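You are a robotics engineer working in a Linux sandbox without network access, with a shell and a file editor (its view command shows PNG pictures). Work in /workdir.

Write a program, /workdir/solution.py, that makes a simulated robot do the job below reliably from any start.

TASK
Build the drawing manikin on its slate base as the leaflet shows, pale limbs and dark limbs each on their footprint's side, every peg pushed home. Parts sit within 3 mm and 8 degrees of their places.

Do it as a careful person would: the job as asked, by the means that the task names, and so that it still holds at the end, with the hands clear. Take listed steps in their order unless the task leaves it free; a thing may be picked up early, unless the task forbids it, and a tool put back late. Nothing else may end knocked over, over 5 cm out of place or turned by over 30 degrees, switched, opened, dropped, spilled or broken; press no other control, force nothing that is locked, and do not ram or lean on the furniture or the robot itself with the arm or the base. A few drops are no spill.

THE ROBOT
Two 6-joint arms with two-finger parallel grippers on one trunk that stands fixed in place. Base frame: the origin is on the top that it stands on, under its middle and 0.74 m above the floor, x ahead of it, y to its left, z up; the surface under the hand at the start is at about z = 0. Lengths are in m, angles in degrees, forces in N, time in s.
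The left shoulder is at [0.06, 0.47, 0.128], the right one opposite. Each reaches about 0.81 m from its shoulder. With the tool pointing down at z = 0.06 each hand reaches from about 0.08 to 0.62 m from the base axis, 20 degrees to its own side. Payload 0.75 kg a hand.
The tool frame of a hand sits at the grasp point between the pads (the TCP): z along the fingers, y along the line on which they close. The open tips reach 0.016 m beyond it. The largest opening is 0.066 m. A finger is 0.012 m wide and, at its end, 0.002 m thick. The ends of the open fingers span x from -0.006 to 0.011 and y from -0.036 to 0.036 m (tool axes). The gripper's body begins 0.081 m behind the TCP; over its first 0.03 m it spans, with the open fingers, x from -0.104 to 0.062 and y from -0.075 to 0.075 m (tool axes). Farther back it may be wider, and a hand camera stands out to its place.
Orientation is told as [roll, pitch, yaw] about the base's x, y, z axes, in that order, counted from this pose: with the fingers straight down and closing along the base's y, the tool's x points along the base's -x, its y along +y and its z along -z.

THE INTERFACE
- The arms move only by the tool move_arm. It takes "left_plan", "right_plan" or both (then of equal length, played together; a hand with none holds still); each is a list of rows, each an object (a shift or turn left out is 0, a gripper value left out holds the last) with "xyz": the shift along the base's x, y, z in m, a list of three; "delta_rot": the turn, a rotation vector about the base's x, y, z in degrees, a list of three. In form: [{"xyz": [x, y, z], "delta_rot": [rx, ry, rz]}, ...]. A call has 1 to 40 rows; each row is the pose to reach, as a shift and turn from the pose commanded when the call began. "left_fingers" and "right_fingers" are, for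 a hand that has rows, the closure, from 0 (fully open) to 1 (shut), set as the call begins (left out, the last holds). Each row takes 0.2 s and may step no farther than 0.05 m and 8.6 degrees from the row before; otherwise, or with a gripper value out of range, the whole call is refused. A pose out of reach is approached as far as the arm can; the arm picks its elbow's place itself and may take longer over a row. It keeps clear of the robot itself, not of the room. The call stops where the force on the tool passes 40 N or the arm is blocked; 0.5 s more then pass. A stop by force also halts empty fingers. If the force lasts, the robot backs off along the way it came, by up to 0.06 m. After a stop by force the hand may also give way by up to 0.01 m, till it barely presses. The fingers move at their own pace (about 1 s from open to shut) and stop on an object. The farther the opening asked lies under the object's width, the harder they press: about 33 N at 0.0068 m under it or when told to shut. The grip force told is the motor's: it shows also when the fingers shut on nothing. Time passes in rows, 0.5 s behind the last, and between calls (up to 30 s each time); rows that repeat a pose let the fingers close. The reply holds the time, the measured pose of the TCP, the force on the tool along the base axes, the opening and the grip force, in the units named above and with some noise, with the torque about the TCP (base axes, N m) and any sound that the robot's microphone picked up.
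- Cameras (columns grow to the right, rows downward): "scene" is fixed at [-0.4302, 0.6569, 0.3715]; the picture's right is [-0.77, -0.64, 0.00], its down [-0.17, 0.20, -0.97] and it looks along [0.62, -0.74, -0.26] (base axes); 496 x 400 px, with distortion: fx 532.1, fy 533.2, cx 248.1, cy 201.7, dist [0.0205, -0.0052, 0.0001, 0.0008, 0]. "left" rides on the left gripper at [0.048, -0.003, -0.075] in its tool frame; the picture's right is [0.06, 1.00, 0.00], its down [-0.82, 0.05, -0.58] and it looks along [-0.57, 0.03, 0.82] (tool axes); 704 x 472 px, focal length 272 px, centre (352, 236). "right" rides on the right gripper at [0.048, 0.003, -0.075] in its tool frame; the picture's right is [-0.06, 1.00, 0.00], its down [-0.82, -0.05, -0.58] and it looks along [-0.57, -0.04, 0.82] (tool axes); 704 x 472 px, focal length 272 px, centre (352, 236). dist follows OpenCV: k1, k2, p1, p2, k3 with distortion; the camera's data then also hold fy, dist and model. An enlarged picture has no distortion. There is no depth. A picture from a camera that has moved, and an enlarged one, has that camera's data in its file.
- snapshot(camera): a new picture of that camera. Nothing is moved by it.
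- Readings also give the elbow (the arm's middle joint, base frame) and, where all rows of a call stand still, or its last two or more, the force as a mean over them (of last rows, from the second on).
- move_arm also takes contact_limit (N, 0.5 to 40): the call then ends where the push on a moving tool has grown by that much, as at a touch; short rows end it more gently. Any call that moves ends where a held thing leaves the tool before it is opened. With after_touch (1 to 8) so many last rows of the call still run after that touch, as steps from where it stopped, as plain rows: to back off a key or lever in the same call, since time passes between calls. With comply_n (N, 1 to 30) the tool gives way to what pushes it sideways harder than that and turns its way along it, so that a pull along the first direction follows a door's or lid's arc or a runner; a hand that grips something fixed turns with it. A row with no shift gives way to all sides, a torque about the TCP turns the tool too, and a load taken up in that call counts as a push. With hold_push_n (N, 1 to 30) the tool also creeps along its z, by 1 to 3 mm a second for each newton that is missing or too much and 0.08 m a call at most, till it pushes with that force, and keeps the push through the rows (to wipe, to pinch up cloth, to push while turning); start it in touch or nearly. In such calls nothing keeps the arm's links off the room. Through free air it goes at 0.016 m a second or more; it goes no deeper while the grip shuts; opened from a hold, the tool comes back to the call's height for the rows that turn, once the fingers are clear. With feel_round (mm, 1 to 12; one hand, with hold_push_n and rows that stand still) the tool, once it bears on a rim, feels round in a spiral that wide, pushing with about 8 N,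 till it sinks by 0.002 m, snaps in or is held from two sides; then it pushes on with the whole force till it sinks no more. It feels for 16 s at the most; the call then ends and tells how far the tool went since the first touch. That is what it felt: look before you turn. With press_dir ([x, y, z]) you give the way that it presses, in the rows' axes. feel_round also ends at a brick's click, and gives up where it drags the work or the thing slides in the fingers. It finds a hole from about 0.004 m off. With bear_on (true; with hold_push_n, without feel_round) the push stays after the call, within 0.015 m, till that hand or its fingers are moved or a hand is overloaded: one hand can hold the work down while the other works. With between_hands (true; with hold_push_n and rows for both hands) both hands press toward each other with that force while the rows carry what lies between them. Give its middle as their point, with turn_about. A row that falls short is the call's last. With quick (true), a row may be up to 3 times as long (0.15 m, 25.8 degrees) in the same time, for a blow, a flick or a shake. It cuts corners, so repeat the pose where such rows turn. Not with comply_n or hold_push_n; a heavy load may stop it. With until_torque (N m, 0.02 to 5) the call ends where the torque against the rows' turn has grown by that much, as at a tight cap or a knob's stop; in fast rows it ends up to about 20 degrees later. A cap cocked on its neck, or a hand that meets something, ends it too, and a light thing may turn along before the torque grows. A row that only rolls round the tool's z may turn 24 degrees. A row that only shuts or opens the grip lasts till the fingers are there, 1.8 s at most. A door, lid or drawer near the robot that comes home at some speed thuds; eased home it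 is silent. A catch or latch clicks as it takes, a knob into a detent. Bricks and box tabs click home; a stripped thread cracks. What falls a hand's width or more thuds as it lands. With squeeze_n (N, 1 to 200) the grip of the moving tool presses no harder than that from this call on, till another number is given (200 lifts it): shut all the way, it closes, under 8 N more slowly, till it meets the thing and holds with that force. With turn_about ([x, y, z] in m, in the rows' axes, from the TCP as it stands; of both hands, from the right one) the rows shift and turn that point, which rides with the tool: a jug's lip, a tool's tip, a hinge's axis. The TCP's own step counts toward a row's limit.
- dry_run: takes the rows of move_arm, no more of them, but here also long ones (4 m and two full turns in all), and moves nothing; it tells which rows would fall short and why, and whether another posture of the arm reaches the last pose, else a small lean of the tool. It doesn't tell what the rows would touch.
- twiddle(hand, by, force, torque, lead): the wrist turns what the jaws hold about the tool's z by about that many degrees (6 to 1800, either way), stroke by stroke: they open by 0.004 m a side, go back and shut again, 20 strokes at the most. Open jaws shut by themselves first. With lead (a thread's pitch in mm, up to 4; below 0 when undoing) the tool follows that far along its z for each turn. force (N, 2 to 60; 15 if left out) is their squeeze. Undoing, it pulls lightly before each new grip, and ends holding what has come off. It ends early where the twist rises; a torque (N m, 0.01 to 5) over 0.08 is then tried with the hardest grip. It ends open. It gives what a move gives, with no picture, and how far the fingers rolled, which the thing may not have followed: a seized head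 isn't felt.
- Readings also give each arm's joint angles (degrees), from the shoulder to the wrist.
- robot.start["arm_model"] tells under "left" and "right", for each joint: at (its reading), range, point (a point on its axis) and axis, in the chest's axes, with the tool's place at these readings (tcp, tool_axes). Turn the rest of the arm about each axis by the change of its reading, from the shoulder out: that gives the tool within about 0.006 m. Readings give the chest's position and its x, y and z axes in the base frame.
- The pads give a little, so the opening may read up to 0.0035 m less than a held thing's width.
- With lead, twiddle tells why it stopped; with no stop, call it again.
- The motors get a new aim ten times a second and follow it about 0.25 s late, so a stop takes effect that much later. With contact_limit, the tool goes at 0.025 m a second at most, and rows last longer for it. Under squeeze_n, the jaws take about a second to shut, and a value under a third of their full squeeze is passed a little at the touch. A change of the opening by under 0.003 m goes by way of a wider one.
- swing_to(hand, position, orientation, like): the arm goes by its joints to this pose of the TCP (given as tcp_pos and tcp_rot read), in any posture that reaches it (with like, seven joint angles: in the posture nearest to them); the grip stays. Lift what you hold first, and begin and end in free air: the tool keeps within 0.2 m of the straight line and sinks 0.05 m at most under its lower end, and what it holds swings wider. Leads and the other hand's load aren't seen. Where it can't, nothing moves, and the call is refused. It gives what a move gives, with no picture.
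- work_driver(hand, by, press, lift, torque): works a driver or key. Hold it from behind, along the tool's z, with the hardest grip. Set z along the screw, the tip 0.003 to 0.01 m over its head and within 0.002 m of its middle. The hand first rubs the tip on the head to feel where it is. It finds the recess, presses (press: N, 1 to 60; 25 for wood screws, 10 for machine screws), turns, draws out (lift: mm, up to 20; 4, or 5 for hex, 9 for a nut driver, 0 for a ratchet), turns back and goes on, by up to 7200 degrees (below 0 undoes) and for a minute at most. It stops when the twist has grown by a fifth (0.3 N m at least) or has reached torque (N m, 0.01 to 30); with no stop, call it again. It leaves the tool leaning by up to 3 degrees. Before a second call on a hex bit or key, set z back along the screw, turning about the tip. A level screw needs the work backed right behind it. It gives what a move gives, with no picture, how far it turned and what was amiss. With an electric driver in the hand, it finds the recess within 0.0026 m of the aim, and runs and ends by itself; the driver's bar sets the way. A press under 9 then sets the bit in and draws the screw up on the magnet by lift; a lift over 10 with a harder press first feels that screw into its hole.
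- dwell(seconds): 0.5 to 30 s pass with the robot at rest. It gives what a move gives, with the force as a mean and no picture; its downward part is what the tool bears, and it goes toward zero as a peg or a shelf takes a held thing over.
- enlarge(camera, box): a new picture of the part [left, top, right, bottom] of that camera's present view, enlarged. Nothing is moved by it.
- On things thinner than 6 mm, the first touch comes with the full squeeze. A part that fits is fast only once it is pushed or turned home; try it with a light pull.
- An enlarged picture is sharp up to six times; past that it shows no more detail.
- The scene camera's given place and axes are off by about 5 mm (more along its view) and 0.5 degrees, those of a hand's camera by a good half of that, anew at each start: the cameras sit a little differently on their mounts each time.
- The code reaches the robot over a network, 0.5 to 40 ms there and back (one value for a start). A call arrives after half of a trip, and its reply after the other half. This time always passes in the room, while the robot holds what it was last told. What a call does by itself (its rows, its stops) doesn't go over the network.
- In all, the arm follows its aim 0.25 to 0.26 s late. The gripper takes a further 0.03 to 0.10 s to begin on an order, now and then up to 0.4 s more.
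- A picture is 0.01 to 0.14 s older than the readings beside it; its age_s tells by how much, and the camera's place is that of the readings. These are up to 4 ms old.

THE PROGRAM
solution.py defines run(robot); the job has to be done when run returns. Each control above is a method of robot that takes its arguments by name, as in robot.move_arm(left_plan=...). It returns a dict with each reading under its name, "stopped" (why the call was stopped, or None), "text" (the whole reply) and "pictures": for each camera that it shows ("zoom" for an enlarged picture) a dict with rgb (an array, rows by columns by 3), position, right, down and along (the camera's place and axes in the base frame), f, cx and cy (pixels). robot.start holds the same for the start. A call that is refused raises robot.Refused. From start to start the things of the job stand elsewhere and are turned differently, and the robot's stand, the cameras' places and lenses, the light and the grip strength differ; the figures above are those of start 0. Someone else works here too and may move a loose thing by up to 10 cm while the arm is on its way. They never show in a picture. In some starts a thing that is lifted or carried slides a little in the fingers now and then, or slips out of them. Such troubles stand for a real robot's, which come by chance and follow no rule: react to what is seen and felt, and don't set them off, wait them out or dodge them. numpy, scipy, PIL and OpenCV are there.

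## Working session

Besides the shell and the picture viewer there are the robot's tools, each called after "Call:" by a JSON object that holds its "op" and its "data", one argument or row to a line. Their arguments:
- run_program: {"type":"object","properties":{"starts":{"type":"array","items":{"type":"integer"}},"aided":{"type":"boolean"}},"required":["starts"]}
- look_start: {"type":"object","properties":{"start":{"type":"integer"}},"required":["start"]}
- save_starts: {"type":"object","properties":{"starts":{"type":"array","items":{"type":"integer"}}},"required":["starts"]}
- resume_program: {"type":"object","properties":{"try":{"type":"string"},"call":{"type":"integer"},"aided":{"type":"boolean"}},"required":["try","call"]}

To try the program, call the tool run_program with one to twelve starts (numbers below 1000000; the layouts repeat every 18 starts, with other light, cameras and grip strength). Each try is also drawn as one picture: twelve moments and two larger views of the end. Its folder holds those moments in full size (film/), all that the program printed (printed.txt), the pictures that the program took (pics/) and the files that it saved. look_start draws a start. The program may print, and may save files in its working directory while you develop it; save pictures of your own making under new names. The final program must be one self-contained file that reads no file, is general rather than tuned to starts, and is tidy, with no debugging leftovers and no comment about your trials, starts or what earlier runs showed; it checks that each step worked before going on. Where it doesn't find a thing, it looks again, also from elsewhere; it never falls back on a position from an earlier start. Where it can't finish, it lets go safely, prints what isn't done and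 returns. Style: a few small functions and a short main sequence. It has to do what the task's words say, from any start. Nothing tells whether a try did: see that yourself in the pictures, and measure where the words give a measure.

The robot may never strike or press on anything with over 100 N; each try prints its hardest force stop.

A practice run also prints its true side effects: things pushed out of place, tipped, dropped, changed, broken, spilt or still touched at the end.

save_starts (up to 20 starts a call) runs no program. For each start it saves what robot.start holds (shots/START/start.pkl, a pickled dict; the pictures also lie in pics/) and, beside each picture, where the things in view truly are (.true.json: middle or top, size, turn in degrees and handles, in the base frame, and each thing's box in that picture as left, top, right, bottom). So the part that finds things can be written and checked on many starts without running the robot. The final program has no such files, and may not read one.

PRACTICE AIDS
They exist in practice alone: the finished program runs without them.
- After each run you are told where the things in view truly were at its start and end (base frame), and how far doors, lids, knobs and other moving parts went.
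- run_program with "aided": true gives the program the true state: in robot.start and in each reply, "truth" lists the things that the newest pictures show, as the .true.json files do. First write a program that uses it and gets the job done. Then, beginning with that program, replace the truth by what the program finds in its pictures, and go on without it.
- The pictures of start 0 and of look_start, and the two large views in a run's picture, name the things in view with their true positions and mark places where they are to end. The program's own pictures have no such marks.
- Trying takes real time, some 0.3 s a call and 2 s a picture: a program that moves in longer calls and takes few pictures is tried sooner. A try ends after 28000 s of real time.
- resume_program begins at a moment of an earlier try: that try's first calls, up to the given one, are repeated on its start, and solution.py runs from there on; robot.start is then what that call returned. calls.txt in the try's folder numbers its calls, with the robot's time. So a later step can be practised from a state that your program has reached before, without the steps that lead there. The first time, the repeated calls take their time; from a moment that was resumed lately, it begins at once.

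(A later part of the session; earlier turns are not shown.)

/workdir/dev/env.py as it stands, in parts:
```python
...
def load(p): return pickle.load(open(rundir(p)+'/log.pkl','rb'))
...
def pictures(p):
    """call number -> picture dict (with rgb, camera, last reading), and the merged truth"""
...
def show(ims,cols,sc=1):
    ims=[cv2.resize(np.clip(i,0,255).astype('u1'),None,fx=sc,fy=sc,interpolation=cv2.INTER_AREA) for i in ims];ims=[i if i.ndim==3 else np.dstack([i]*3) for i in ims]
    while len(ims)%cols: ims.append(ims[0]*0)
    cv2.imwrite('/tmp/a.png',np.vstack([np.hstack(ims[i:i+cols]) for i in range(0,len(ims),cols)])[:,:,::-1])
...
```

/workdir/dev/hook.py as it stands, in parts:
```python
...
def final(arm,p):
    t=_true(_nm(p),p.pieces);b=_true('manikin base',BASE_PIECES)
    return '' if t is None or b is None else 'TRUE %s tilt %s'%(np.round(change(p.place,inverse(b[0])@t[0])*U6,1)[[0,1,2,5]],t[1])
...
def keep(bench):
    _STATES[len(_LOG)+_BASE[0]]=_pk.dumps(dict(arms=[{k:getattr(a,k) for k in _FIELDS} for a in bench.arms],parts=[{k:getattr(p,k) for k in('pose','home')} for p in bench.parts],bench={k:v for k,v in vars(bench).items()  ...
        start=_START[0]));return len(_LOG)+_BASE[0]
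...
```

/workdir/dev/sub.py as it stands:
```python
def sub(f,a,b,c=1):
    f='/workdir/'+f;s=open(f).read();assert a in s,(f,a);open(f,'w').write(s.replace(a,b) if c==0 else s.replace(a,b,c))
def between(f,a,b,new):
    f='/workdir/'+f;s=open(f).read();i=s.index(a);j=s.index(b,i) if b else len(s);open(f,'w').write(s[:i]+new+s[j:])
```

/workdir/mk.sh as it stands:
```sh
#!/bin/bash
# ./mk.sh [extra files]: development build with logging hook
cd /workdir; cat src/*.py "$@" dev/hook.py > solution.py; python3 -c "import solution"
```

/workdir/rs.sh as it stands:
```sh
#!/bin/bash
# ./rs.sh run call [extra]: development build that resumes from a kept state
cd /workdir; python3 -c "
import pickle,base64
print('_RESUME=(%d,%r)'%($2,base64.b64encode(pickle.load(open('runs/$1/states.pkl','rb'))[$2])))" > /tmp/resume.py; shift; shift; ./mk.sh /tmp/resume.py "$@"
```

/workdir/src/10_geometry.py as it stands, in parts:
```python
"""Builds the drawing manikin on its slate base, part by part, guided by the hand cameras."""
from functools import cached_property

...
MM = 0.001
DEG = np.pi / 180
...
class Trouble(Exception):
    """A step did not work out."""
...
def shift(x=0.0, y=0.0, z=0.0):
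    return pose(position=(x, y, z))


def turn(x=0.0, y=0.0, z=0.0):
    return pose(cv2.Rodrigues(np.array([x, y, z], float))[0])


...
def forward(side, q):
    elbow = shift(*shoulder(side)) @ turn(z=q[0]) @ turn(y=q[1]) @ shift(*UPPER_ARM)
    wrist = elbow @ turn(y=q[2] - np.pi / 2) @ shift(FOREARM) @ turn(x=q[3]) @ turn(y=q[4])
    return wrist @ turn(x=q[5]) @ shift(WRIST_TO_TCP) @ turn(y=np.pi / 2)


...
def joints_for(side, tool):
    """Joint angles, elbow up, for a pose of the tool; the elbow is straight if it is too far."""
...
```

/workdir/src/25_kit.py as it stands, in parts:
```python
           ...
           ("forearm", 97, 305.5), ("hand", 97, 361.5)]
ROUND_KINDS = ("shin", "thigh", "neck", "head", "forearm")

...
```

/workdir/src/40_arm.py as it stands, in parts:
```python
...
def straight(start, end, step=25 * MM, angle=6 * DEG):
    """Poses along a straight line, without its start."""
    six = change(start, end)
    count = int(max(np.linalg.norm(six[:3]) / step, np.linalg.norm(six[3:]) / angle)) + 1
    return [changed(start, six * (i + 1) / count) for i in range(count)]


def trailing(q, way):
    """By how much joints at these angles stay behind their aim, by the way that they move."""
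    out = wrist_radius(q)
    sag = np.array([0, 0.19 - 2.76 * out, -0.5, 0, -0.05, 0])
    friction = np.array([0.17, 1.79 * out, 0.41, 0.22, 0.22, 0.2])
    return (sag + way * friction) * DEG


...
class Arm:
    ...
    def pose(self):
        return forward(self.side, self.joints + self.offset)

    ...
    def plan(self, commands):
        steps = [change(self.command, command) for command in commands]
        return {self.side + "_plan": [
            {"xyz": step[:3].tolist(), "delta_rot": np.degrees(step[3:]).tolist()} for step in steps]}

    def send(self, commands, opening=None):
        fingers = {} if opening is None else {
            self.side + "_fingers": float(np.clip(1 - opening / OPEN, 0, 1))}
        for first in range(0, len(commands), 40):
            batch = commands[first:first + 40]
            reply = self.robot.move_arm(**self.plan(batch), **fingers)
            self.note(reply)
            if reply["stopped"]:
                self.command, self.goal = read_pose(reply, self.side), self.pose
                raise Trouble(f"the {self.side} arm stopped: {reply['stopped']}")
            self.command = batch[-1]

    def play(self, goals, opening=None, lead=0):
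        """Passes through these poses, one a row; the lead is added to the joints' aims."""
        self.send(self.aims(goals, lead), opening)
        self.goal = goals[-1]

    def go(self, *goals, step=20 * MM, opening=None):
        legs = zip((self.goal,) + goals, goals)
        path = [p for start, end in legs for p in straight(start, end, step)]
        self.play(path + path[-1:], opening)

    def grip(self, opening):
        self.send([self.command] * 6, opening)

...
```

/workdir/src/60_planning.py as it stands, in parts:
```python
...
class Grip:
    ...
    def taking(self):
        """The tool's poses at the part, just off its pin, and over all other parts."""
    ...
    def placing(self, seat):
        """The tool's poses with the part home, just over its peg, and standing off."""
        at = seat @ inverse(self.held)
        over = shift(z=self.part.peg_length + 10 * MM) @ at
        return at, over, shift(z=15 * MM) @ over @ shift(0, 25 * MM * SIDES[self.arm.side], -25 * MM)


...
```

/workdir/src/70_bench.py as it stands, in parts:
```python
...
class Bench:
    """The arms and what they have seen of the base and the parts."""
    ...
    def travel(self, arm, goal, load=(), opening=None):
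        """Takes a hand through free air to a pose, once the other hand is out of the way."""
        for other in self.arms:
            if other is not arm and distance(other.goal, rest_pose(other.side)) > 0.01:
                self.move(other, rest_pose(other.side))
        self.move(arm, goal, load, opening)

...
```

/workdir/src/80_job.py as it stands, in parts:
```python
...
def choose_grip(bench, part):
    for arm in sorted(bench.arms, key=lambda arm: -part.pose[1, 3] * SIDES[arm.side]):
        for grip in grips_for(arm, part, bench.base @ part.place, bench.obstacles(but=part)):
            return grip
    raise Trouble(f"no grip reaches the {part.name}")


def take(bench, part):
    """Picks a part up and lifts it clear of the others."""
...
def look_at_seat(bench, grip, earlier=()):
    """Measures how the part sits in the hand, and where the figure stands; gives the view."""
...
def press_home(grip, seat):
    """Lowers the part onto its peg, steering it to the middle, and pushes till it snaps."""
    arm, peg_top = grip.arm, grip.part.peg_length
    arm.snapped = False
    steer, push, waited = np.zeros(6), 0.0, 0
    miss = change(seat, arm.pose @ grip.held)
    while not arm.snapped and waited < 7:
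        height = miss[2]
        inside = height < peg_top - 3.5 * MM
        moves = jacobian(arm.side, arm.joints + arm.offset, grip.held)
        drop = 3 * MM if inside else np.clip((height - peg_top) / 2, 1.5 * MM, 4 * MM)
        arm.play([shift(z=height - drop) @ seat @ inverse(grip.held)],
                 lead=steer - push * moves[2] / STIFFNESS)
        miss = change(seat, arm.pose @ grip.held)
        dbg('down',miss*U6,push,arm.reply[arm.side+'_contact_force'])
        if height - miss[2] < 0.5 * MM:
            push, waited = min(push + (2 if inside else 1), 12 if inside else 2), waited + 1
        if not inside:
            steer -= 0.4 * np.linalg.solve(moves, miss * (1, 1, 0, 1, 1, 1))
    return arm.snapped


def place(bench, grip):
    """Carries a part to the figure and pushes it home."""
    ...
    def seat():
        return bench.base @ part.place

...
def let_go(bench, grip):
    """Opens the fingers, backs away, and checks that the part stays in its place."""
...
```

Call:
{"op": "resume_program", "data": {
  "try": "018_start25",
  "call": 206,
  "aided": true
}}

```text
start 25: the program ran to its end; ended at 374 s after 70 calls; force stops 0; side effects: none; picture: runs/021_start25/film.png
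truly, at the start (base frame, m): manikin base middle [0.169, 0.004, 0.015], turned -108.0 degrees; pale manikin upper arm middle [0.123, 0.245, 0.022], turned 102.0 degrees; pale manikin hand middle [0.069, 0.232, 0.028], turned -78.0 degrees; dark manikin upper arm middle [0.122, -0.222, 0.022], turned -87.0 degrees; dark manikin forearm middle [0.173, -0.146, 0.042], turned -87.0 degrees; dark manikin hand middle [0.067, -0.224, 0.028], turned 93.0 degrees; manikin pelvis middle [0.212, 0.331, 0.039], turned -78.0 degrees; pale manikin foot middle [0.073, 0.164, 0.027], turned -78.0 degrees; pale manikin shin middle [0.193, 0.25, 0.051], turned -78.0 degrees; pale manikin thigh middle [0.254, 0.201, 0.053], turned -78.0 degrees; dark manikin foot middle [0.054, -0.157, 0.027], turned -87.0 degrees; dark manikin shin middle [0.192, -0.21, 0.051], turned -87.0 degrees; dark manikin thigh middle [0.239, -0.147, 0.053], turned -87.0 degrees; manikin chest middle [0.231, -0.283, 0.045], turned 3.0 degrees; manikin neck middle [0.055, 0.304, 0.023], turned -78.0 degrees; manikin head middle [0.071, -0.297, 0.031], turned -87.0 degrees
truly, at the end (base frame, m): manikin base middle [0.169, 0.004, 0.015], turned -108.0 degrees; pale manikin upper arm middle [0.123, 0.245, 0.022], turned 102.0 degrees; pale manikin hand middle [0.069, 0.232, 0.028], turned -78.0 degrees; dark manikin upper arm middle [0.122, -0.222, 0.022], turned -87.0 degrees; dark manikin forearm middle [0.173, -0.146, 0.042], turned -87.0 degrees; dark manikin hand middle [0.067, -0.224, 0.028], turned 93.0 degrees; manikin pelvis middle [0.169, 0.004, 0.231], turned -108.0 degrees; pale manikin foot middle [0.165, 0.023, 0.04], turned -108.0 degrees; pale manikin shin middle [0.174, 0.02, 0.09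], turned -108.0 degrees; pale manikin thigh middle [0.174, 0.02, 0.167], turned -109.0 degrees; dark manikin foot middle [0.154, -0.009, 0.04], turned -108.0 degrees; dark manikin shin middle [0.164, -0.012, 0.09], turned -109.0 degrees; dark manikin thigh middle [0.164, -0.012, 0.167], turned -109.0 degrees; manikin chest middle [0.169, 0.004, 0.287], turned -108.0 degrees; manikin neck middle [0.054, 0.303, 0.023], turned -78.0 degrees; manikin head middle [0.071, -0.297, 0.031], turned -87.0 degrees
Traceback (most recent call last):
  File "solution.py", line 1333, in run
    _START[0]=_slim(proxy.start);_run(proxy)
                                 ~~~~^^^^^^^
  File "solution.py", line 1248, in run
    grip = take(bench, part)
  File "solution.py", line 1138, in take
    arm.settle()
    ~~~~~~~~~~^^
  File "solution.py", line 783, in settle
    raise Trouble(f"the {self.side} hand does not get to its place")
<run_path>.Trouble: the left hand does not get to its place
```

```bash
cd /workdir && grep locate runs/018_start9/dbg.txt | sed -n 5,6p | cut -c1-80; awk '/check/,0' runs/021_start25/dbg.txt | cut -c1-130 | grep -v route | head -40;  python3 dev/ov.py 021_start25 3 0.6 42 44 56
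```

```text
[102] locate [-0.15  0.37  1.01  0.13 -0.38  0.04] 0.89 0.99 vs truth [ 3.2 -3.1
[104] locate [ 0.29 -0.57 -0.9   0.09  0.03 -0.37] 0.89 0.99 vs truth [ 3.5 -3.7
[30] check [ 0.42 -0.31 -0.55 -0.17  0.02  0.25] 0.84 0.88 TRUE [0.  0.  0.8 0. ] tilt 0
[31] ===== chest 237
[31] costs [(2.0, 20), (2.0, 25), (2.2, 30), (2.6, 35)]
[31] grip right 25.00 [  35.45    5.75  122.96   13.68   73.13 -154.57] [77.29  9.39 68.59 -2.26 77.11  4.96]
[34] locate [ 0.69 -0.48  0.83 -0.14  0.06 -0.06] 0.91 0.99 vs truth [ 8.8 -4.  -1.2  0.1 -0.   0.4] tilt 0
[36] locate [-0.38  0.09 -0.32 -0.04 -0.2   0.13] 0.90 0.99 vs truth [ 8.4 -3.9 -1.6  0.1 -0.2  0.5] tilt 0
[38] grasp err [ 0.43  0.55  0.05  0.14 -0.18  0.07]
[39] width 36.40 38.00
[42] figure [ 2.15 -1.74  0.86  0.01  0.19  0.  ] 0.85
[42] held [ 0.3   0.01 -0.13  0.81 -0.4  -0.23] 0.84
[44] figure [-0.04  0.52 -0.85 -0.07  0.16  0.33] 0.89
[44] held [ 0.01  0.   -0.01 -0.04  0.11 -0.05] 0.87
[45] down [-0.75  1.36 14.7  -0.24  0.3  -0.21] 0.00 [5.2, 18.8, 9.0]
[46] down [-0.75  0.27 11.57 -0.19  0.14 -0.15] 0.00 [5.7, 18.7, 8.8]
[47] down [-0.52 -0.19 10.29 -0.11  0.09 -0.1 ] 0.00 [4.9, 18.3, 7.7]
[48] down [-0.3  -0.73  9.97  0.24 -0.09 -0.01] 0.00 [4.8, 17.1, 10.3]
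[49] down [-0.24 -0.37  8.27  0.09 -0.05  0.39] 1.00 [-2.1, -4.7, -1.4]
[50] down [ 0.77 -0.95  3.32 -0.24 -0.12  0.19] 1.00 [0.8, 3.7, 5.5]
[51] down [ 0.26 -1.11  1.7   0.37 -0.09 -0.05] 1.00 [4.8, 15.6, 11.2]
[52] down [-0.27 -0.21  1.32  0.47 -0.14 -0.02] 1.00 [-3.0, -7.3, -0.4]
[53] NOTE move_arm {'heard': 'snap'}
[53] down [ 0.42  0.43  0.65  0.41 -0.01 -0.09] 3.00 [-3.9, -11.3, -0.7]
[57] check [ 0.25  0.43 -0.52  0.02 -0.05  0.03] 0.87 0.89 TRUE [0.  0.  0.8 0. ] tilt 0
[58] ===== neck 264
[58] costs [(2.4, 25), (2.7, 30), (2.8, 30), (3.4, 30)]
[58] grip left 25.00 [-119.88  -19.17  156.02   31.38   52.76 -122.53] [-81.58  14.25  53.85  13.43  90.81 -31.59]
[61] locate [-3.54  0.8   2.44 -0.04 -0.01  1.22] 0.81 0.98 vs truth [ 3.2 -1.2  2.1 -0.  -0.   0.5] tilt 0
[62] NOTE move_arm {'left hand out of reach, approached as far as the arm can': "row 5 (row 5: the arm would meet the robot's body
[63] locate [ 0.42 -0.61 -0.37 -0.03 -0.11  0.32] 0.81 0.98 vs truth [ 3.6 -1.8  1.7 -0.1 -0.1  0.8] tilt 0
[65] NOTE move_arm {'left hand out of reach, approached as far as the arm can': "row 1 (row 1: the arm would meet the robot's body
[70] Traceback (most recent call last):
  File "solution.py", line 1333, in run
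    _START[0]=_slim(proxy.start);_run(proxy)
                                 ~~~~^^^^^^^
  File "solution.py", line 1248, in run
    grip = take(bench, part)
  File "solution.py", line 1138, in take
    arm.settle()
    ~~~~~~~~~~^^
  File "solution.py", line 783, in settle
```

View /tmp/a.png

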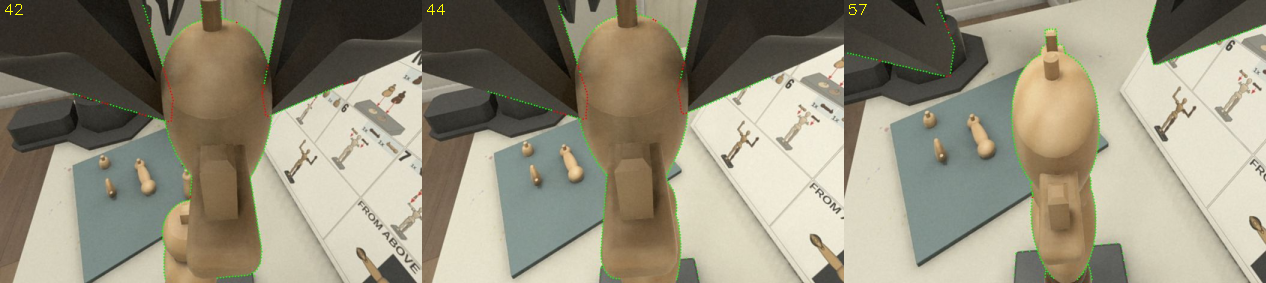

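```bash
cd /workdir && grep "locate" runs/018_start9/dbg.txt | sed -n 5,6p | cut -c60-130; grep "seen pale shin" runs/018_start9/dbg.txt; grep -m1 "out of reach" runs/021_start25/dbg.txt; cat > solution.py <<'E'
def run(robot):
    side='left' if robot.start['left_grip_force']>5 else 'right'
    def tell(r):
        print(r.get('heard'),r[side+'_tcp_pos'][2],r[side+'_contact_force'][2],[(t['name'][-5:],t['foot_top_z'][0]) for t in r.get('truth',[]) if t['name'] in('manikin pelvis','manikin chest','dark manikin thigh')])
    robot.snapshot(camera='scene')
    for i in range(10):
        tell(robot.move_arm(**{side+'_plan':[{'xyz':[0,0,.006]}]}))
E
```

```text
9 vs truth [ 3.2 -3.1  1.   0.2  0.  -0.8] tilt 0
9 vs truth [ 3.5 -3.7  0.1  0.3  0.  -1.2] tilt 0
[49] seen pale shin 0.89 vs truth [ 3.4 -3.5  0.   0.4  0.2 91.1] tilt 0
[62] NOTE move_arm {'left hand out of reach, approached as far as the arm can': "row 5 (row 5: the arm would meet the robot's body; short by 0.005 m and 0.0 degrees)"}
```

Call:
{"op": "resume_program", "data": {
  "try": "021_start25",
  "call": 259,
  "aided": true
}}

```text
start 25: the program ran to its end; ended at 361 s after 11 calls; force stops 0; side effects: doll chest is still touched; picture: runs/022_start25/film.png
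truly, at the start (base frame, m): manikin base middle [0.169, 0.004, 0.015], turned -108.0 degrees; pale manikin upper arm middle [0.123, 0.245, 0.022], turned 102.0 degrees; pale manikin hand middle [0.069, 0.232, 0.028], turned -78.0 degrees; dark manikin upper arm middle [0.122, -0.222, 0.022], turned -87.0 degrees; dark manikin forearm middle [0.173, -0.146, 0.042], turned -87.0 degrees; dark manikin hand middle [0.067, -0.224, 0.028], turned 93.0 degrees; manikin pelvis middle [0.212, 0.331, 0.039], turned -78.0 degrees; pale manikin foot middle [0.073, 0.164, 0.027], turned -78.0 degrees; pale manikin shin middle [0.193, 0.25, 0.051], turned -78.0 degrees; pale manikin thigh middle [0.254, 0.201, 0.053], turned -78.0 degrees; dark manikin foot middle [0.054, -0.157, 0.027], turned -87.0 degrees; dark manikin shin middle [0.192, -0.21, 0.051], turned -87.0 degrees; dark manikin thigh middle [0.239, -0.147, 0.053], turned -87.0 degrees; manikin chest middle [0.231, -0.283, 0.045], turned 3.0 degrees; manikin neck middle [0.055, 0.304, 0.023], turned -78.0 degrees; manikin head middle [0.071, -0.297, 0.031], turned -87.0 degrees
truly, at the end (base frame, m): manikin base middle [0.169, 0.004, 0.015], turned -108.0 degrees; pale manikin upper arm middle [0.123, 0.245, 0.022], turned 102.0 degrees; pale manikin hand middle [0.069, 0.232, 0.028], turned -78.0 degrees; dark manikin upper arm middle [0.122, -0.222, 0.022], turned -87.0 degrees; dark manikin forearm middle [0.173, -0.146, 0.042], turned -87.0 degrees; dark manikin hand middle [0.067, -0.224, 0.028], turned 93.0 degrees; manikin pelvis middle [0.17, 0.005, 0.279], turned -109.0 degrees; pale manikin foot middle [0.165, 0.023, 0.04], turned -108.0 degrees; pale manikin shin middle [0.174, 0.02, 0.09],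 turned -108.0 degrees; pale manikin thigh middle [0.174, 0.02, 0.167], turned -109.0 degrees; dark manikin foot middle [0.154, -0.009, 0.04], turned -108.0 degrees; dark manikin shin middle [0.164, -0.012, 0.09], turned -109.0 degrees; dark manikin thigh middle [0.164, -0.012, 0.167], turned -109.0 degrees; manikin chest middle [0.17, 0.006, 0.335], turned -109.0 degrees; manikin neck middle [0.054, 0.303, 0.023], turned -78.0 degrees; manikin head middle [0.071, -0.297, 0.031], turned -87.0 degrees
None 0.2981 -5.8 [('elvis', 0.2), ('thigh', 0.122), ('chest', 0.25)]
None 0.2988 -11.4 [('elvis', 0.2), ('thigh', 0.122), ('chest', 0.25)]
None 0.3047 -11.7 [('elvis', 0.206), ('thigh', 0.122), ('chest', 0.256)]
None 0.3108 -11.4 [('elvis', 0.212), ('thigh', 0.122), ('chest', 0.262)]
None 0.3172 -12.1 [('elvis', 0.219), ('thigh', 0.122), ('chest', 0.269)]
None 0.3223 -12.7 [('elvis', 0.224), ('thigh', 0.122), ('chest', 0.274)]
None 0.3277 -13.9 [('elvis', 0.229), ('thigh', 0.122), ('chest', 0.279)]
None 0.3334 -12.7 [('elvis', 0.235), ('thigh', 0.122), ('chest', 0.285)]
None 0.3399 -13.1 [('elvis', 0.242), ('thigh', 0.122), ('chest', 0.291)]
None 0.3465 -14.9 [('elvis', 0.248), ('thigh', 0.122), ('chest', 0.298)]
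```

```bash
cd /workdir && cat > /tmp/t.py <<'E'
exec(open('/workdir/dev/env.py').read())
for run,name,rng in (('018_start25','pale manikin shin',range(119,126)),('016_start9','dark manikin thigh',range(214,222)),('018_start9','dark manikin foot',range(90,97)),('021_start25','manikin chest',range(49,56)),('018_start25','manikin pelvis',range(222,231))):
    D=load(run)
    print(name,' '.join('%d:%d/%d/%d%s'%(n+1,round(t['foot_top_z'][0]*1e3),round(t['centre'][2]*1e3),round(t['foot_top_z'][1]*1e3),'*'*('heard' in D['log'][n]['reply'])) for n in rng for t in D['log'][n]['reply'].get('truth',[]) if t['name']==name))
P,truth,D=pictures('021_start25')
show([cv2.imread(P[30]['file'])[::-1,::-1,::-1]],1)
E
python3 /tmp/t.py
```

```text
pale manikin shin 120:52/94/137 121:49/92/134 122:48/91/134 123:48/90/133* 124:48/90/133 125:48/90/133 126:48/90/133
dark manikin thigh 215:125/170/214 216:124/168/212 217:124/168/212 218:123/168/212 219:122/167/211* 220:122/167/211 221:122/167/211 222:122/167/211
dark manikin foot 91:26/44/63 92:23/41/60 93:23/41/60 94:22/40/59* 95:22/40/59 96:22/40/59 97:22/40/59
manikin chest 50:253/289/326 51:251/288/324 52:251/287/324 53:250/287/323* 54:251/288/324 55:250/287/323 56:250/287/323
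manikin pelvis 223:204/234/265 224:200/231/261 225:200/231/261 226:200/231/261 227:200/231/261 228:200/230/261 229:200/231/261 230:200/231/261 231:200/231/261
```

View /tmp/a.png

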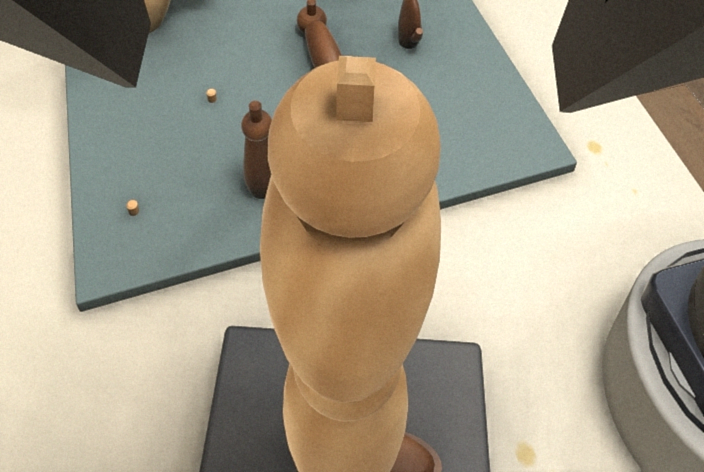

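```bash
cd /workdir && cat > /tmp/x.py <<'E'
def run(robot):
    bench=Bench(robot);P={p.name:p for p in bench.parts}
    def one(part):
        g=take(bench,part);place(bench,g);let_go(bench,g)
    def probe(g,tag):
        arm=g.arm;seat=lambda:bench.base@g.part.place
        bench.travel(arm,g.placing(seat())[2],g.load())
        first=look_at_seat(bench,g);arm.go(g.placing(seat())[1],step=.01);look_at_seat(bench,g,[first])
        print(tag,press_home(g,seat()),final(arm,g.part),[final(arm,P[n]) for n in('pale thigh','dark thigh')])
        if arm.snapped: raise Trouble('snapped')
        arm.play(straight(arm.pose,shift(z=.03)@arm.pose,.004));arm.go(g.placing(seat())[2])
    P['pale thigh'].pose=P['pale thigh'].pose@turn(z=np.pi)
    one(P['pale thigh'])
    g=take(bench,P['pelvis']);probe(g,'pale reversed only')
    P['dark thigh'].pose=P['dark thigh'].pose@turn(z=np.pi)
    one(P['dark thigh']);probe(g,'both reversed')
E
./rs.sh 018_start25 154 /tmp/x.py
```

```text
(no output)
```

Call:
{"op": "resume_program", "data": {
  "try": "018_start25",
  "call": 154,
  "aided": true
}}

```text
start 25: the program ran to its end; ended at 349 s after 98 calls; force stops 0; side effects: doll pelvis is still touched; picture: runs/023_start25/film.png
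truly, at the start (base frame, m): manikin base middle [0.169, 0.004, 0.015], turned -108.0 degrees; pale manikin upper arm middle [0.123, 0.245, 0.022], turned 102.0 degrees; pale manikin hand middle [0.069, 0.232, 0.028], turned -78.0 degrees; dark manikin upper arm middle [0.122, -0.222, 0.022], turned -87.0 degrees; dark manikin forearm middle [0.173, -0.146, 0.042], turned -87.0 degrees; dark manikin hand middle [0.067, -0.224, 0.028], turned 93.0 degrees; manikin pelvis middle [0.212, 0.331, 0.039], turned -78.0 degrees; pale manikin foot middle [0.073, 0.164, 0.027], turned -78.0 degrees; pale manikin shin middle [0.193, 0.25, 0.051], turned -78.0 degrees; pale manikin thigh middle [0.254, 0.201, 0.053], turned -78.0 degrees; dark manikin foot middle [0.054, -0.157, 0.027], turned -87.0 degrees; dark manikin shin middle [0.192, -0.21, 0.051], turned -87.0 degrees; dark manikin thigh middle [0.239, -0.147, 0.053], turned -87.0 degrees; manikin chest middle [0.231, -0.283, 0.045], turned 3.0 degrees; manikin neck middle [0.055, 0.304, 0.023], turned -78.0 degrees; manikin head middle [0.071, -0.297, 0.031], turned -87.0 degrees
truly, at the end (base frame, m): manikin base middle [0.169, 0.004, 0.015], turned -108.0 degrees; pale manikin upper arm middle [0.123, 0.245, 0.022], turned 102.0 degrees; pale manikin forearm middle [0.191, 0.183, 0.042], turned -78.0 degrees; pale manikin hand middle [0.069, 0.232, 0.028], turned -78.0 degrees; dark manikin upper arm middle [0.122, -0.222, 0.022], turned -87.0 degrees; dark manikin forearm middle [0.173, -0.146, 0.042], turned -87.0 degrees; dark manikin hand middle [0.067, -0.224, 0.028], turned 93.0 degrees; manikin pelvis middle [0.198, 0.005, 0.29], turned -108.0 degrees; pale manikin foot middle [0.165, 0.023, 0.04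], turned -108.0 degrees; pale manikin shin middle [0.174, 0.02, 0.09], turned -108.0 degrees; pale manikin thigh middle [0.174, 0.02, 0.167], turned 72.0 degrees; dark manikin foot middle [0.154, -0.009, 0.04], turned -108.0 degrees; dark manikin shin middle [0.164, -0.012, 0.09], turned -109.0 degrees; dark manikin thigh middle [0.164, -0.012, 0.167], turned 72.0 degrees; manikin chest middle [0.231, -0.283, 0.045], turned 3.0 degrees; manikin neck middle [0.055, 0.303, 0.023], turned -78.0 degrees
pale reversed only False TRUE [ 5.4 -0.4 -2.2  0. ] tilt 13 ['TRUE [  0.2  -0.2   0.8 180. ] tilt 0', 'TRUE [ 105.   113.2 -113.2   21. ] tilt 0']
both reversed False TRUE [ 0.   0.  -0.2  0. ] tilt 0 ['TRUE [  0.2  -0.2  -0.2 180. ] tilt 0', 'TRUE [ -0.2   0.2   0.8 180. ] tilt 0']
```

```bash
cd /workdir; cat > /tmp/x.py <<'E'
_dbg0=None
def run(robot):
    global dbg
    bench=Bench(robot);P={p.name:p for p in bench.parts}
    d0=dbg
    def dbg(*a):
        d0(*a,*((final(None,P['chest']),) if a[0]=='down' else ()))
    for n in ('dark upper arm','dark forearm','dark hand'):
        part=P[n];dbg('=====',n,keep(bench))
        g=take(bench,part);place(bench,g);let_go(bench,g)
E
./rs.sh 021_start25 264 /tmp/x.py
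```

```text
(no output)
```

Call:
{"op": "resume_program", "data": {
  "try": "021_start25",
  "call": 264,
  "aided": true
}}

```text
start 25: the program ran to its end; ended at 397 s after 33 calls; force stops 0; side effects: doll dark arm is still touched; picture: runs/024_start25/film.png
truly, at the start (base frame, m): manikin base middle [0.169, 0.004, 0.015], turned -108.0 degrees; pale manikin upper arm middle [0.123, 0.245, 0.022], turned 102.0 degrees; pale manikin hand middle [0.069, 0.232, 0.028], turned -78.0 degrees; dark manikin upper arm middle [0.122, -0.222, 0.022], turned -87.0 degrees; dark manikin forearm middle [0.173, -0.146, 0.042], turned -87.0 degrees; dark manikin hand middle [0.067, -0.224, 0.028], turned 93.0 degrees; manikin pelvis middle [0.212, 0.331, 0.039], turned -78.0 degrees; pale manikin foot middle [0.073, 0.164, 0.027], turned -78.0 degrees; pale manikin shin middle [0.193, 0.25, 0.051], turned -78.0 degrees; pale manikin thigh middle [0.254, 0.201, 0.053], turned -78.0 degrees; dark manikin foot middle [0.054, -0.157, 0.027], turned -87.0 degrees; dark manikin shin middle [0.192, -0.21, 0.051], turned -87.0 degrees; dark manikin thigh middle [0.239, -0.147, 0.053], turned -87.0 degrees; manikin chest middle [0.231, -0.283, 0.045], turned 3.0 degrees; manikin neck middle [0.055, 0.304, 0.023], turned -78.0 degrees; manikin head middle [0.071, -0.297, 0.031], turned -87.0 degrees
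truly, at the end (base frame, m): manikin base middle [0.169, 0.004, 0.015], turned -108.0 degrees; pale manikin upper arm middle [0.123, 0.245, 0.022], turned 102.0 degrees; pale manikin forearm middle [0.191, 0.183, 0.042], turned -78.0 degrees; pale manikin hand middle [0.069, 0.232, 0.028], turned -78.0 degrees; dark manikin upper arm middle [0.168, -0.08, 0.373], turned -105.0 degrees; dark manikin forearm middle [0.173, -0.146, 0.042], turned -87.0 degrees; dark manikin hand middle [0.067, -0.224, 0.028], turned 93.0 degrees; manikin pelvis middle [0.188, -0.01, 0.304], turned -105.0 degrees; pale manikin foot middle [0.165, 0.023, 0.04], turned -108.0 degrees; pale manikin shin middle [0.174, 0.02, 0.09], turned -108.0 degrees; pale manikin thigh middle [0.174, 0.02, 0.167], turned -109.0 degrees; dark manikin foot middle [0.154, -0.009, 0.04], turned -108.0 degrees; dark manikin shin middle [0.164, -0.012, 0.09], turned -109.0 degrees; dark manikin thigh middle [0.164, -0.012, 0.167], turned -109.0 degrees; manikin chest middle [0.186, -0.013, 0.36], turned -105.0 degrees; manikin neck middle [0.054, 0.303, 0.023], turned -78.0 degrees
Traceback (most recent call last):
  File "solution.py", line 1340, in run
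    _START[0]=_slim(proxy.start);_run(proxy)
                                 ~~~~^^^^^^^
  File "solution.py", line 1263, in run
    g=take(bench,part);place(bench,g);let_go(bench,g)
                       ~~~~~^^^^^^^^^
  File "solution.py", line 1211, in place
    first = look_at_seat(bench, grip)
  File "solution.py", line 1165, in look_at_seat
    raise Trouble("the figure is not where it was")
<run_path>.Trouble: the figure is not where it was
```

```bash
cd /workdir && grep -v route runs/024_start25/dbg.txt | cut -c1-140 | head -75
```

```text
[0] ===== dark upper arm 264
[0] costs [(2.5, 20), (3.2, 15), (3.4, 25), (5.6, 30)]
[0] grip right 20.00 [ 70.35  -9.97 146.58  17.84  25.93 -37.93] [76.83  4.71 70.27 -1.13 85.22  4.13]
[2] locate [ 0.1   1.28  0.92  0.02  0.01 -0.17] 0.85 0.99 vs truth [ 6.9 -2.9 -1.8  0.1 -0.   0.2] tilt 0
[4] locate [-0.63  0.76  0.96  0.27 -0.    0.25] 0.80 0.98 vs truth [ 6.3 -2.2 -0.9  0.3 -0.   0.5] tilt 0
[6] grasp err [ 0.09 -0.16 -0.81 -0.18 -0.   -0.  ]
[7] width 22.50 24.00
[10] figure [ 1.55 -0.23  0.48  0.09  0.3  -0.11] 0.80
[10] held [-0.46 -0.01 -1.28 -0.    0.13 -1.27] 0.87
[12] figure [ 0.01  0.08  0.06  0.   -0.01  0.15] 0.82
[12] held [-0.14  0.09  0.2  -0.3  -0.25 -0.06] 0.83
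[13] down [ 0.48  0.47 16.81 -0.23  0.23 -0.02] 0.00 [0.9, 4.1, 2.6] TRUE [0.  0.  0.8 0. ] tilt 0
[14] down [-0.11 -0.31 14.51  0.2  -0.1   0.1 ] 0.00 [4.4, 16.3, 10.0] TRUE [ 1.3 -0.6  0.8  0. ] tilt 0
[15] down [-0.14  0.15 11.58 -0.25 -0.12  0.14] 0.00 [-0.3, -3.9, -1.2] TRUE [1.  0.3 0.8 0. ] tilt 0
[16] down [0.43 0.55 7.04 0.02 0.24 0.02] 0.00 [3.5, 15.6, 9.2] TRUE [1.  0.3 0.8 0. ] tilt 0
[17] down [ 0.12 -0.09  3.03  0.05  0.3   0.05] 0.00 [3.9, 16.2, 8.9] TRUE [1.  0.3 0.8 0. ] tilt 0
[18] down [0.07 0.5  0.15 0.06 0.28 0.02] 0.00 [4.2, 16.2, 9.7] TRUE [1.  0.3 0.8 0. ] tilt 0
[19] down [ 0.09  0.58 -0.09  0.5  -0.24  0.14] 0.00 [3.0, 11.6, 9.3] TRUE [1.  0.3 0.8 0. ] tilt 0
[20] down [-0.25  0.06 -0.75  0.5  -0.03  0.01] 2.00 [-0.4, -0.4, 12.5] TRUE [1.  0.3 0.8 0. ] tilt 2
[21] down [-0.24 -0.05 -0.75  0.5  -0.03  0.01] 2.00 [-1.6, -3.0, 8.6] TRUE [1.  0.3 0.8 0. ] tilt 2
[22] down [-0.4  -0.04 -0.87  0.43 -0.2   0.05] 4.00 [1.4, 4.7, 18.6] TRUE [1.  0.3 0.8 0. ] tilt 2
[23] down [-0.73 -0.27 -1.13  0.37 -0.08  0.07] 6.00 [-1.8, -2.8, 14.7] TRUE [1.  0.3 0.8 0. ] tilt 2
[24] down [-0.81 -1.18 -2.65  0.06 -0.05  0.03] 8.00 [0.9, 3.6, 23.7] TRUE [ 2.2 -0.3  1.8  0. ] tilt 3
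[25] down [-0.71 -1.43 -3.68 -0.03 -0.01  0.04] 8.00 [0.1, 1.6, 24.6] TRUE [ 3.2 -0.   1.8  0. ] tilt 3
[26] down [-0.92 -1.44 -4.97 -0.03 -0.02  0.07] 8.00 [-0.3, 2.3, 25.0] TRUE [ 3.2 -0.   1.8  1. ] tilt 3
[27] down [ -1.44  -1.12 -11.03  -0.81   0.2    0.15] 8.00 [0.1, 1.5, 20.9] TRUE [ 3.8 -1.9  1.8  3. ] tilt 4
[28] down [ -2.18  -2.83 -11.43   0.15   0.08   0.02] 8.00 [0.8, 5.3, 18.8] TRUE [ 6.  -2.3  1.8  2. ] tilt 5
[29] down [ -2.01  -1.99 -11.72   0.24   0.03   0.04] 10.00 [-5.9, -14.8, 12.9] TRUE [ 6.  -2.3  1.8  2. ] tilt 6
[30] down [ -1.83  -1.25 -11.71   0.33  -0.01   0.05] 12.00 [-2.6, -5.2, 25.7] TRUE [ 4.7 -1.6  1.8  2. ] tilt 6
[33] figure [-0.28 -1.18  0.82  0.14 -0.09  0.01] 0.31
[33] Traceback (most recent call last):
  File "solution.py", line 1340, in run
    _START[0]=_slim(proxy.start);_run(proxy)
                                 ~~~~^^^^^^^
  File "solution.py", line 1263, in run
    g=take(bench,part);place(bench,g);let_go(bench,g)
                       ~~~~~^^^^^^^^^
  File "solution.py", line 1211, in place
    first = look_at_seat(bench, grip)
  File "solution.py", line 1165, in look_at_seat
    raise Trouble("the figure is not where it was")
<run_path>.Trouble: the figure is not where it was

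[33] real 35.22 cpu 2.66
```

```bash
cd /workdir && cat > /tmp/t.py <<'E'
exec(open('/workdir/dev/env.py').read())
D=load('024_start25')
for n in list(range(16,33)):
    r=D['log'][n]['reply']
    print(n+1,r.get('heard'),r.get('right_width'),[(t['name'][-5:],t['centre'],t['foot_top_z'],t['yaw'],t['tilt']) for t in r.get('truth',[]) if t['name'] in('manikin chest','dark manikin upper arm')])
E
python3 /tmp/t.py; python3 dev/ov.py 024_start25 3 0.6 10 12 p33
```

```text
17 None 0.0225 [('r arm', [0.148, -0.063, 0.307], [0.293, 0.32], -108.0, 1), ('chest', [0.169, 0.003, 0.287], [0.25, 0.323], -108.0, 0)]
18 None 0.0225 [('r arm', [0.148, -0.062, 0.304], [0.29, 0.317], -108.0, 0), ('chest', [0.169, 0.003, 0.287], [0.25, 0.323], -108.0, 0)]
19 None 0.0225 [('r arm', [0.148, -0.062, 0.303], [0.29, 0.316], -108.0, 0), ('chest', [0.169, 0.003, 0.287], [0.25, 0.323], -108.0, 0)]
20 None 0.0225 [('r arm', [0.148, -0.063, 0.302], [0.288, 0.316], -108.0, 1), ('chest', [0.169, 0.003, 0.287], [0.249, 0.325], -108.0, 2)]
21 None 0.0225 [('r arm', [0.148, -0.063, 0.302], [0.288, 0.316], -108.0, 1), ('chest', [0.169, 0.003, 0.287], [0.249, 0.325], -108.0, 2)]
22 None 0.0225 [('r arm', [0.148, -0.063, 0.302], [0.288, 0.316], -108.0, 2), ('chest', [0.169, 0.003, 0.287], [0.249, 0.325], -108.0, 2)]
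23 None 0.0225 [('r arm', [0.148, -0.063, 0.302], [0.287, 0.316], -108.0, 2), ('chest', [0.169, 0.003, 0.287], [0.249, 0.326], -108.0, 2)]
24 None 0.0226 [('r arm', [0.147, -0.065, 0.301], [0.286, 0.316], -107.0, 3), ('chest', [0.168, 0.002, 0.288], [0.249, 0.327], -108.0, 3)]
25 None 0.0225 [('r arm', [0.147, -0.065, 0.301], [0.285, 0.316], -107.0, 3), ('chest', [0.168, 0.001, 0.288], [0.249, 0.327], -108.0, 3)]
26 None 0.0227 [('r arm', [0.147, -0.065, 0.3], [0.285, 0.316], -107.0, 3), ('chest', [0.168, 0.001, 0.288], [0.248, 0.327], -107.0, 3)]
27 None 0.02 [('r arm', [0.147, -0.066, 0.3], [0.284, 0.316], -105.0, 4), ('chest', [0.166, 0.001, 0.288], [0.248, 0.328], -105.0, 4)]
28 None 0.02 [('r arm', [0.146, -0.068, 0.299], [0.282, 0.315], -105.0, 5), ('chest', [0.165, -0.001, 0.288], [0.247, 0.33], -106.0, 5)]
29 None 0.02 [('r arm', [0.146, -0.068, 0.299], [0.282, 0.315], -105.0, 5), ('chest', [0.165, -0.001, 0.288], [0.247, 0.33], -106.0, 6)]
30 None 0.02 [('r arm', [0.147, -0.067, 0.299], [0.282, 0.315], -105.0, 6), ('chest', [0.166, 0.0, 0.288], [0.247, 0.33], -106.0, 6)]
31 None 0.0199 [('r arm', [0.146, -0.066, 0.334], [0.317, 0.35], -105.0, 5), ('chest', [0.164, 0.001, 0.321], [0.281, 0.361], -105.0, 4)]
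32 None 0.0199 [('r arm', [0.168, -0.08, 0.373], [0.357, 0.389], -105.0, 5), ('chest', [0.186, -0.013, 0.36], [0.321, 0.4], -105.0, 3)]
33 None None [('r arm', [0.168, -0.08, 0.373], [0.357, 0.389], -105.0, 5), ('chest', [0.186, -0.013, 0.36], [0.321, 0.4], -105.0, 3)]
```

View /tmp/a.png

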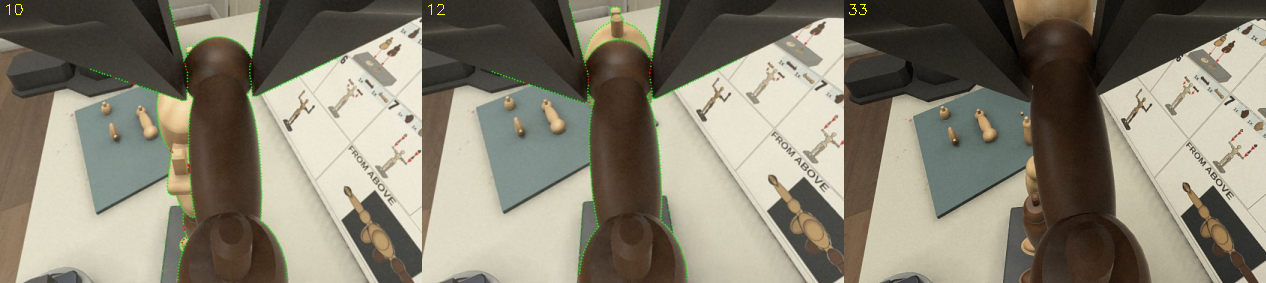

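```bash
cd /workdir && python3 - <<'E'
exec(open('/workdir/dev/sub.py').read())
sub('src/40_arm.py','''    def send(self''','''    def reaches(self, goals):
        """Whether the arm can pass through these poses without meeting the robot itself."""
        postures = [joints_for(self.side, goal) - self.offset for goal in goals]
        way_there = np.linspace(self.joints, postures[0], 12)[1:-1]
        reply = self.robot.dry_run(**self.plan([forward(self.side, q + trailing(q, 0))
                                                for q in (*way_there, *postures)]))
        short = re.findall(r"row (\\d+)", str(reply.get(f"{self.side} hand would fall short")))
        return all(int(row) <= len(way_there) for row in short)

    def send(self''')
sub('src/10_geometry.py','from functools','import re\nfrom functools')
sub('src/80_job.py','''            return grip
    raise''','''            at, off, over = grip.taking()
            if arm.reaches([over, off, at, shift(z=-12 * MM) @ at]):
                return grip
    raise''')
sub('src/80_job.py','''    while not arm.snapped and waited < 7:
''','''    while not arm.snapped and waited < 7:
        if grip.part.kind in SLIP_FITS and miss[2] < 1.5 * MM and push > 4:
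            return True
''')
sub('src/25_kit.py','ROUND_KINDS =','SLIP_FITS = ("pelvis", "upper arm")  # these slide home; the others end with a snap\nROUND_KINDS =')
E
cat > /tmp/x.py <<'E'
def run(robot):
    global dbg
    bench=Bench(robot);P={p.name:p for p in bench.parts}
    d0=dbg
    def dbg(*a):
        d0(*a,*((final(None,P['chest']),) if a[0]=='down' and P['chest'].home else ()))
    for n,a in (('pale thigh',90),('dark thigh',-90),('chest',180)): P[n].pose=P[n].pose@turn(z=a*DEG)
    for part in bench.parts:
        if not part.home:
            dbg('=====',part.name,keep(bench))
            g=take(bench,part);place(bench,g);print(part.name,g.arm.snapped);let_go(bench,g)
E
./rs.sh 018_start25 154 /tmp/x.py
```

```text
(no output)
```

Call:
{"op": "resume_program", "data": {
  "try": "018_start25",
  "call": 154,
  "aided": true
}}

```text
start 25: the program ran to its end; ended at 399 s after 155 calls; force stops 0; side effects: none; picture: runs/025_start25/film.png
truly, at the start (base frame, m): manikin base middle [0.169, 0.004, 0.015], turned -108.0 degrees; pale manikin upper arm middle [0.123, 0.245, 0.022], turned 102.0 degrees; pale manikin hand middle [0.069, 0.232, 0.028], turned -78.0 degrees; dark manikin upper arm middle [0.122, -0.222, 0.022], turned -87.0 degrees; dark manikin forearm middle [0.173, -0.146, 0.042], turned -87.0 degrees; dark manikin hand middle [0.067, -0.224, 0.028], turned 93.0 degrees; manikin pelvis middle [0.212, 0.331, 0.039], turned -78.0 degrees; pale manikin foot middle [0.073, 0.164, 0.027], turned -78.0 degrees; pale manikin shin middle [0.193, 0.25, 0.051], turned -78.0 degrees; pale manikin thigh middle [0.254, 0.201, 0.053], turned -78.0 degrees; dark manikin foot middle [0.054, -0.157, 0.027],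 turned -87.0 degrees; dark manikin shin middle [0.192, -0.21, 0.051], turned -87.0 degrees; dark manikin thigh middle [0.239, -0.147, 0.053], turned -87.0 degrees; manikin chest middle [0.231, -0.283, 0.045], turned 3.0 degrees; manikin neck middle [0.055, 0.304, 0.023], turned -78.0 degrees; manikin head middle [0.071, -0.297, 0.031], turned -87.0 degrees
truly, at the end (base frame, m): manikin base middle [0.169, 0.004, 0.015], turned -108.0 degrees; pale manikin upper arm middle [0.122, 0.244, 0.022], turned 102.0 degrees; pale manikin forearm middle [0.191, 0.183, 0.042], turned -78.0 degrees; pale manikin hand middle [0.068, 0.231, 0.028], turned -78.0 degrees; dark manikin upper arm middle [0.122, -0.223, 0.022], turned -87.0 degrees; dark manikin forearm middle [0.173, -0.146, 0.042], turned -87.0 degrees; dark manikin hand middle [0.067, -0.224, 0.028], turned 93.0 degrees; manikin pelvis middle [0.169, 0.004, 0.231], turned -108.0 degrees; pale manikin foot middle [0.165, 0.023, 0.04], turned -108.0 degrees; pale manikin shin middle [0.174, 0.02, 0.09], turned -108.0 degrees; pale manikin thigh middle [0.174, 0.02, 0.167], turned 162.0 degrees; dark manikin foot middle [0.154, -0.009, 0.04], turned -108.0 degrees; dark manikin shin middle [0.164, -0.012, 0.09], turned -109.0 degrees; dark manikin thigh middle [0.164, -0.012, 0.167], turned -17.0 degrees; manikin chest middle [0.169, 0.004, 0.287], turned 72.0 degrees; manikin neck middle [0.169, 0.004, 0.327], turned -105.0 degrees
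pale thigh True
dark thigh True
pelvis False
chest True
neck True
Traceback (most recent call last):
  File "solution.py", line 1356, in run
    _START[0]=_slim(proxy.start);_run(proxy)
                                 ~~~~^^^^^^^
  File "solution.py", line 1279, in run
    g=take(bench,part);place(bench,g);print(part.name,g.arm.snapped);let_go(bench,g)
  File "solution.py", line 1143, in take
    grip = choose_grip(bench, part)
  File "solution.py", line 1138, in choose_grip
    raise Trouble(f"no grip reaches the {part.name}")
<run_path>.Trouble: no grip reaches the head
```

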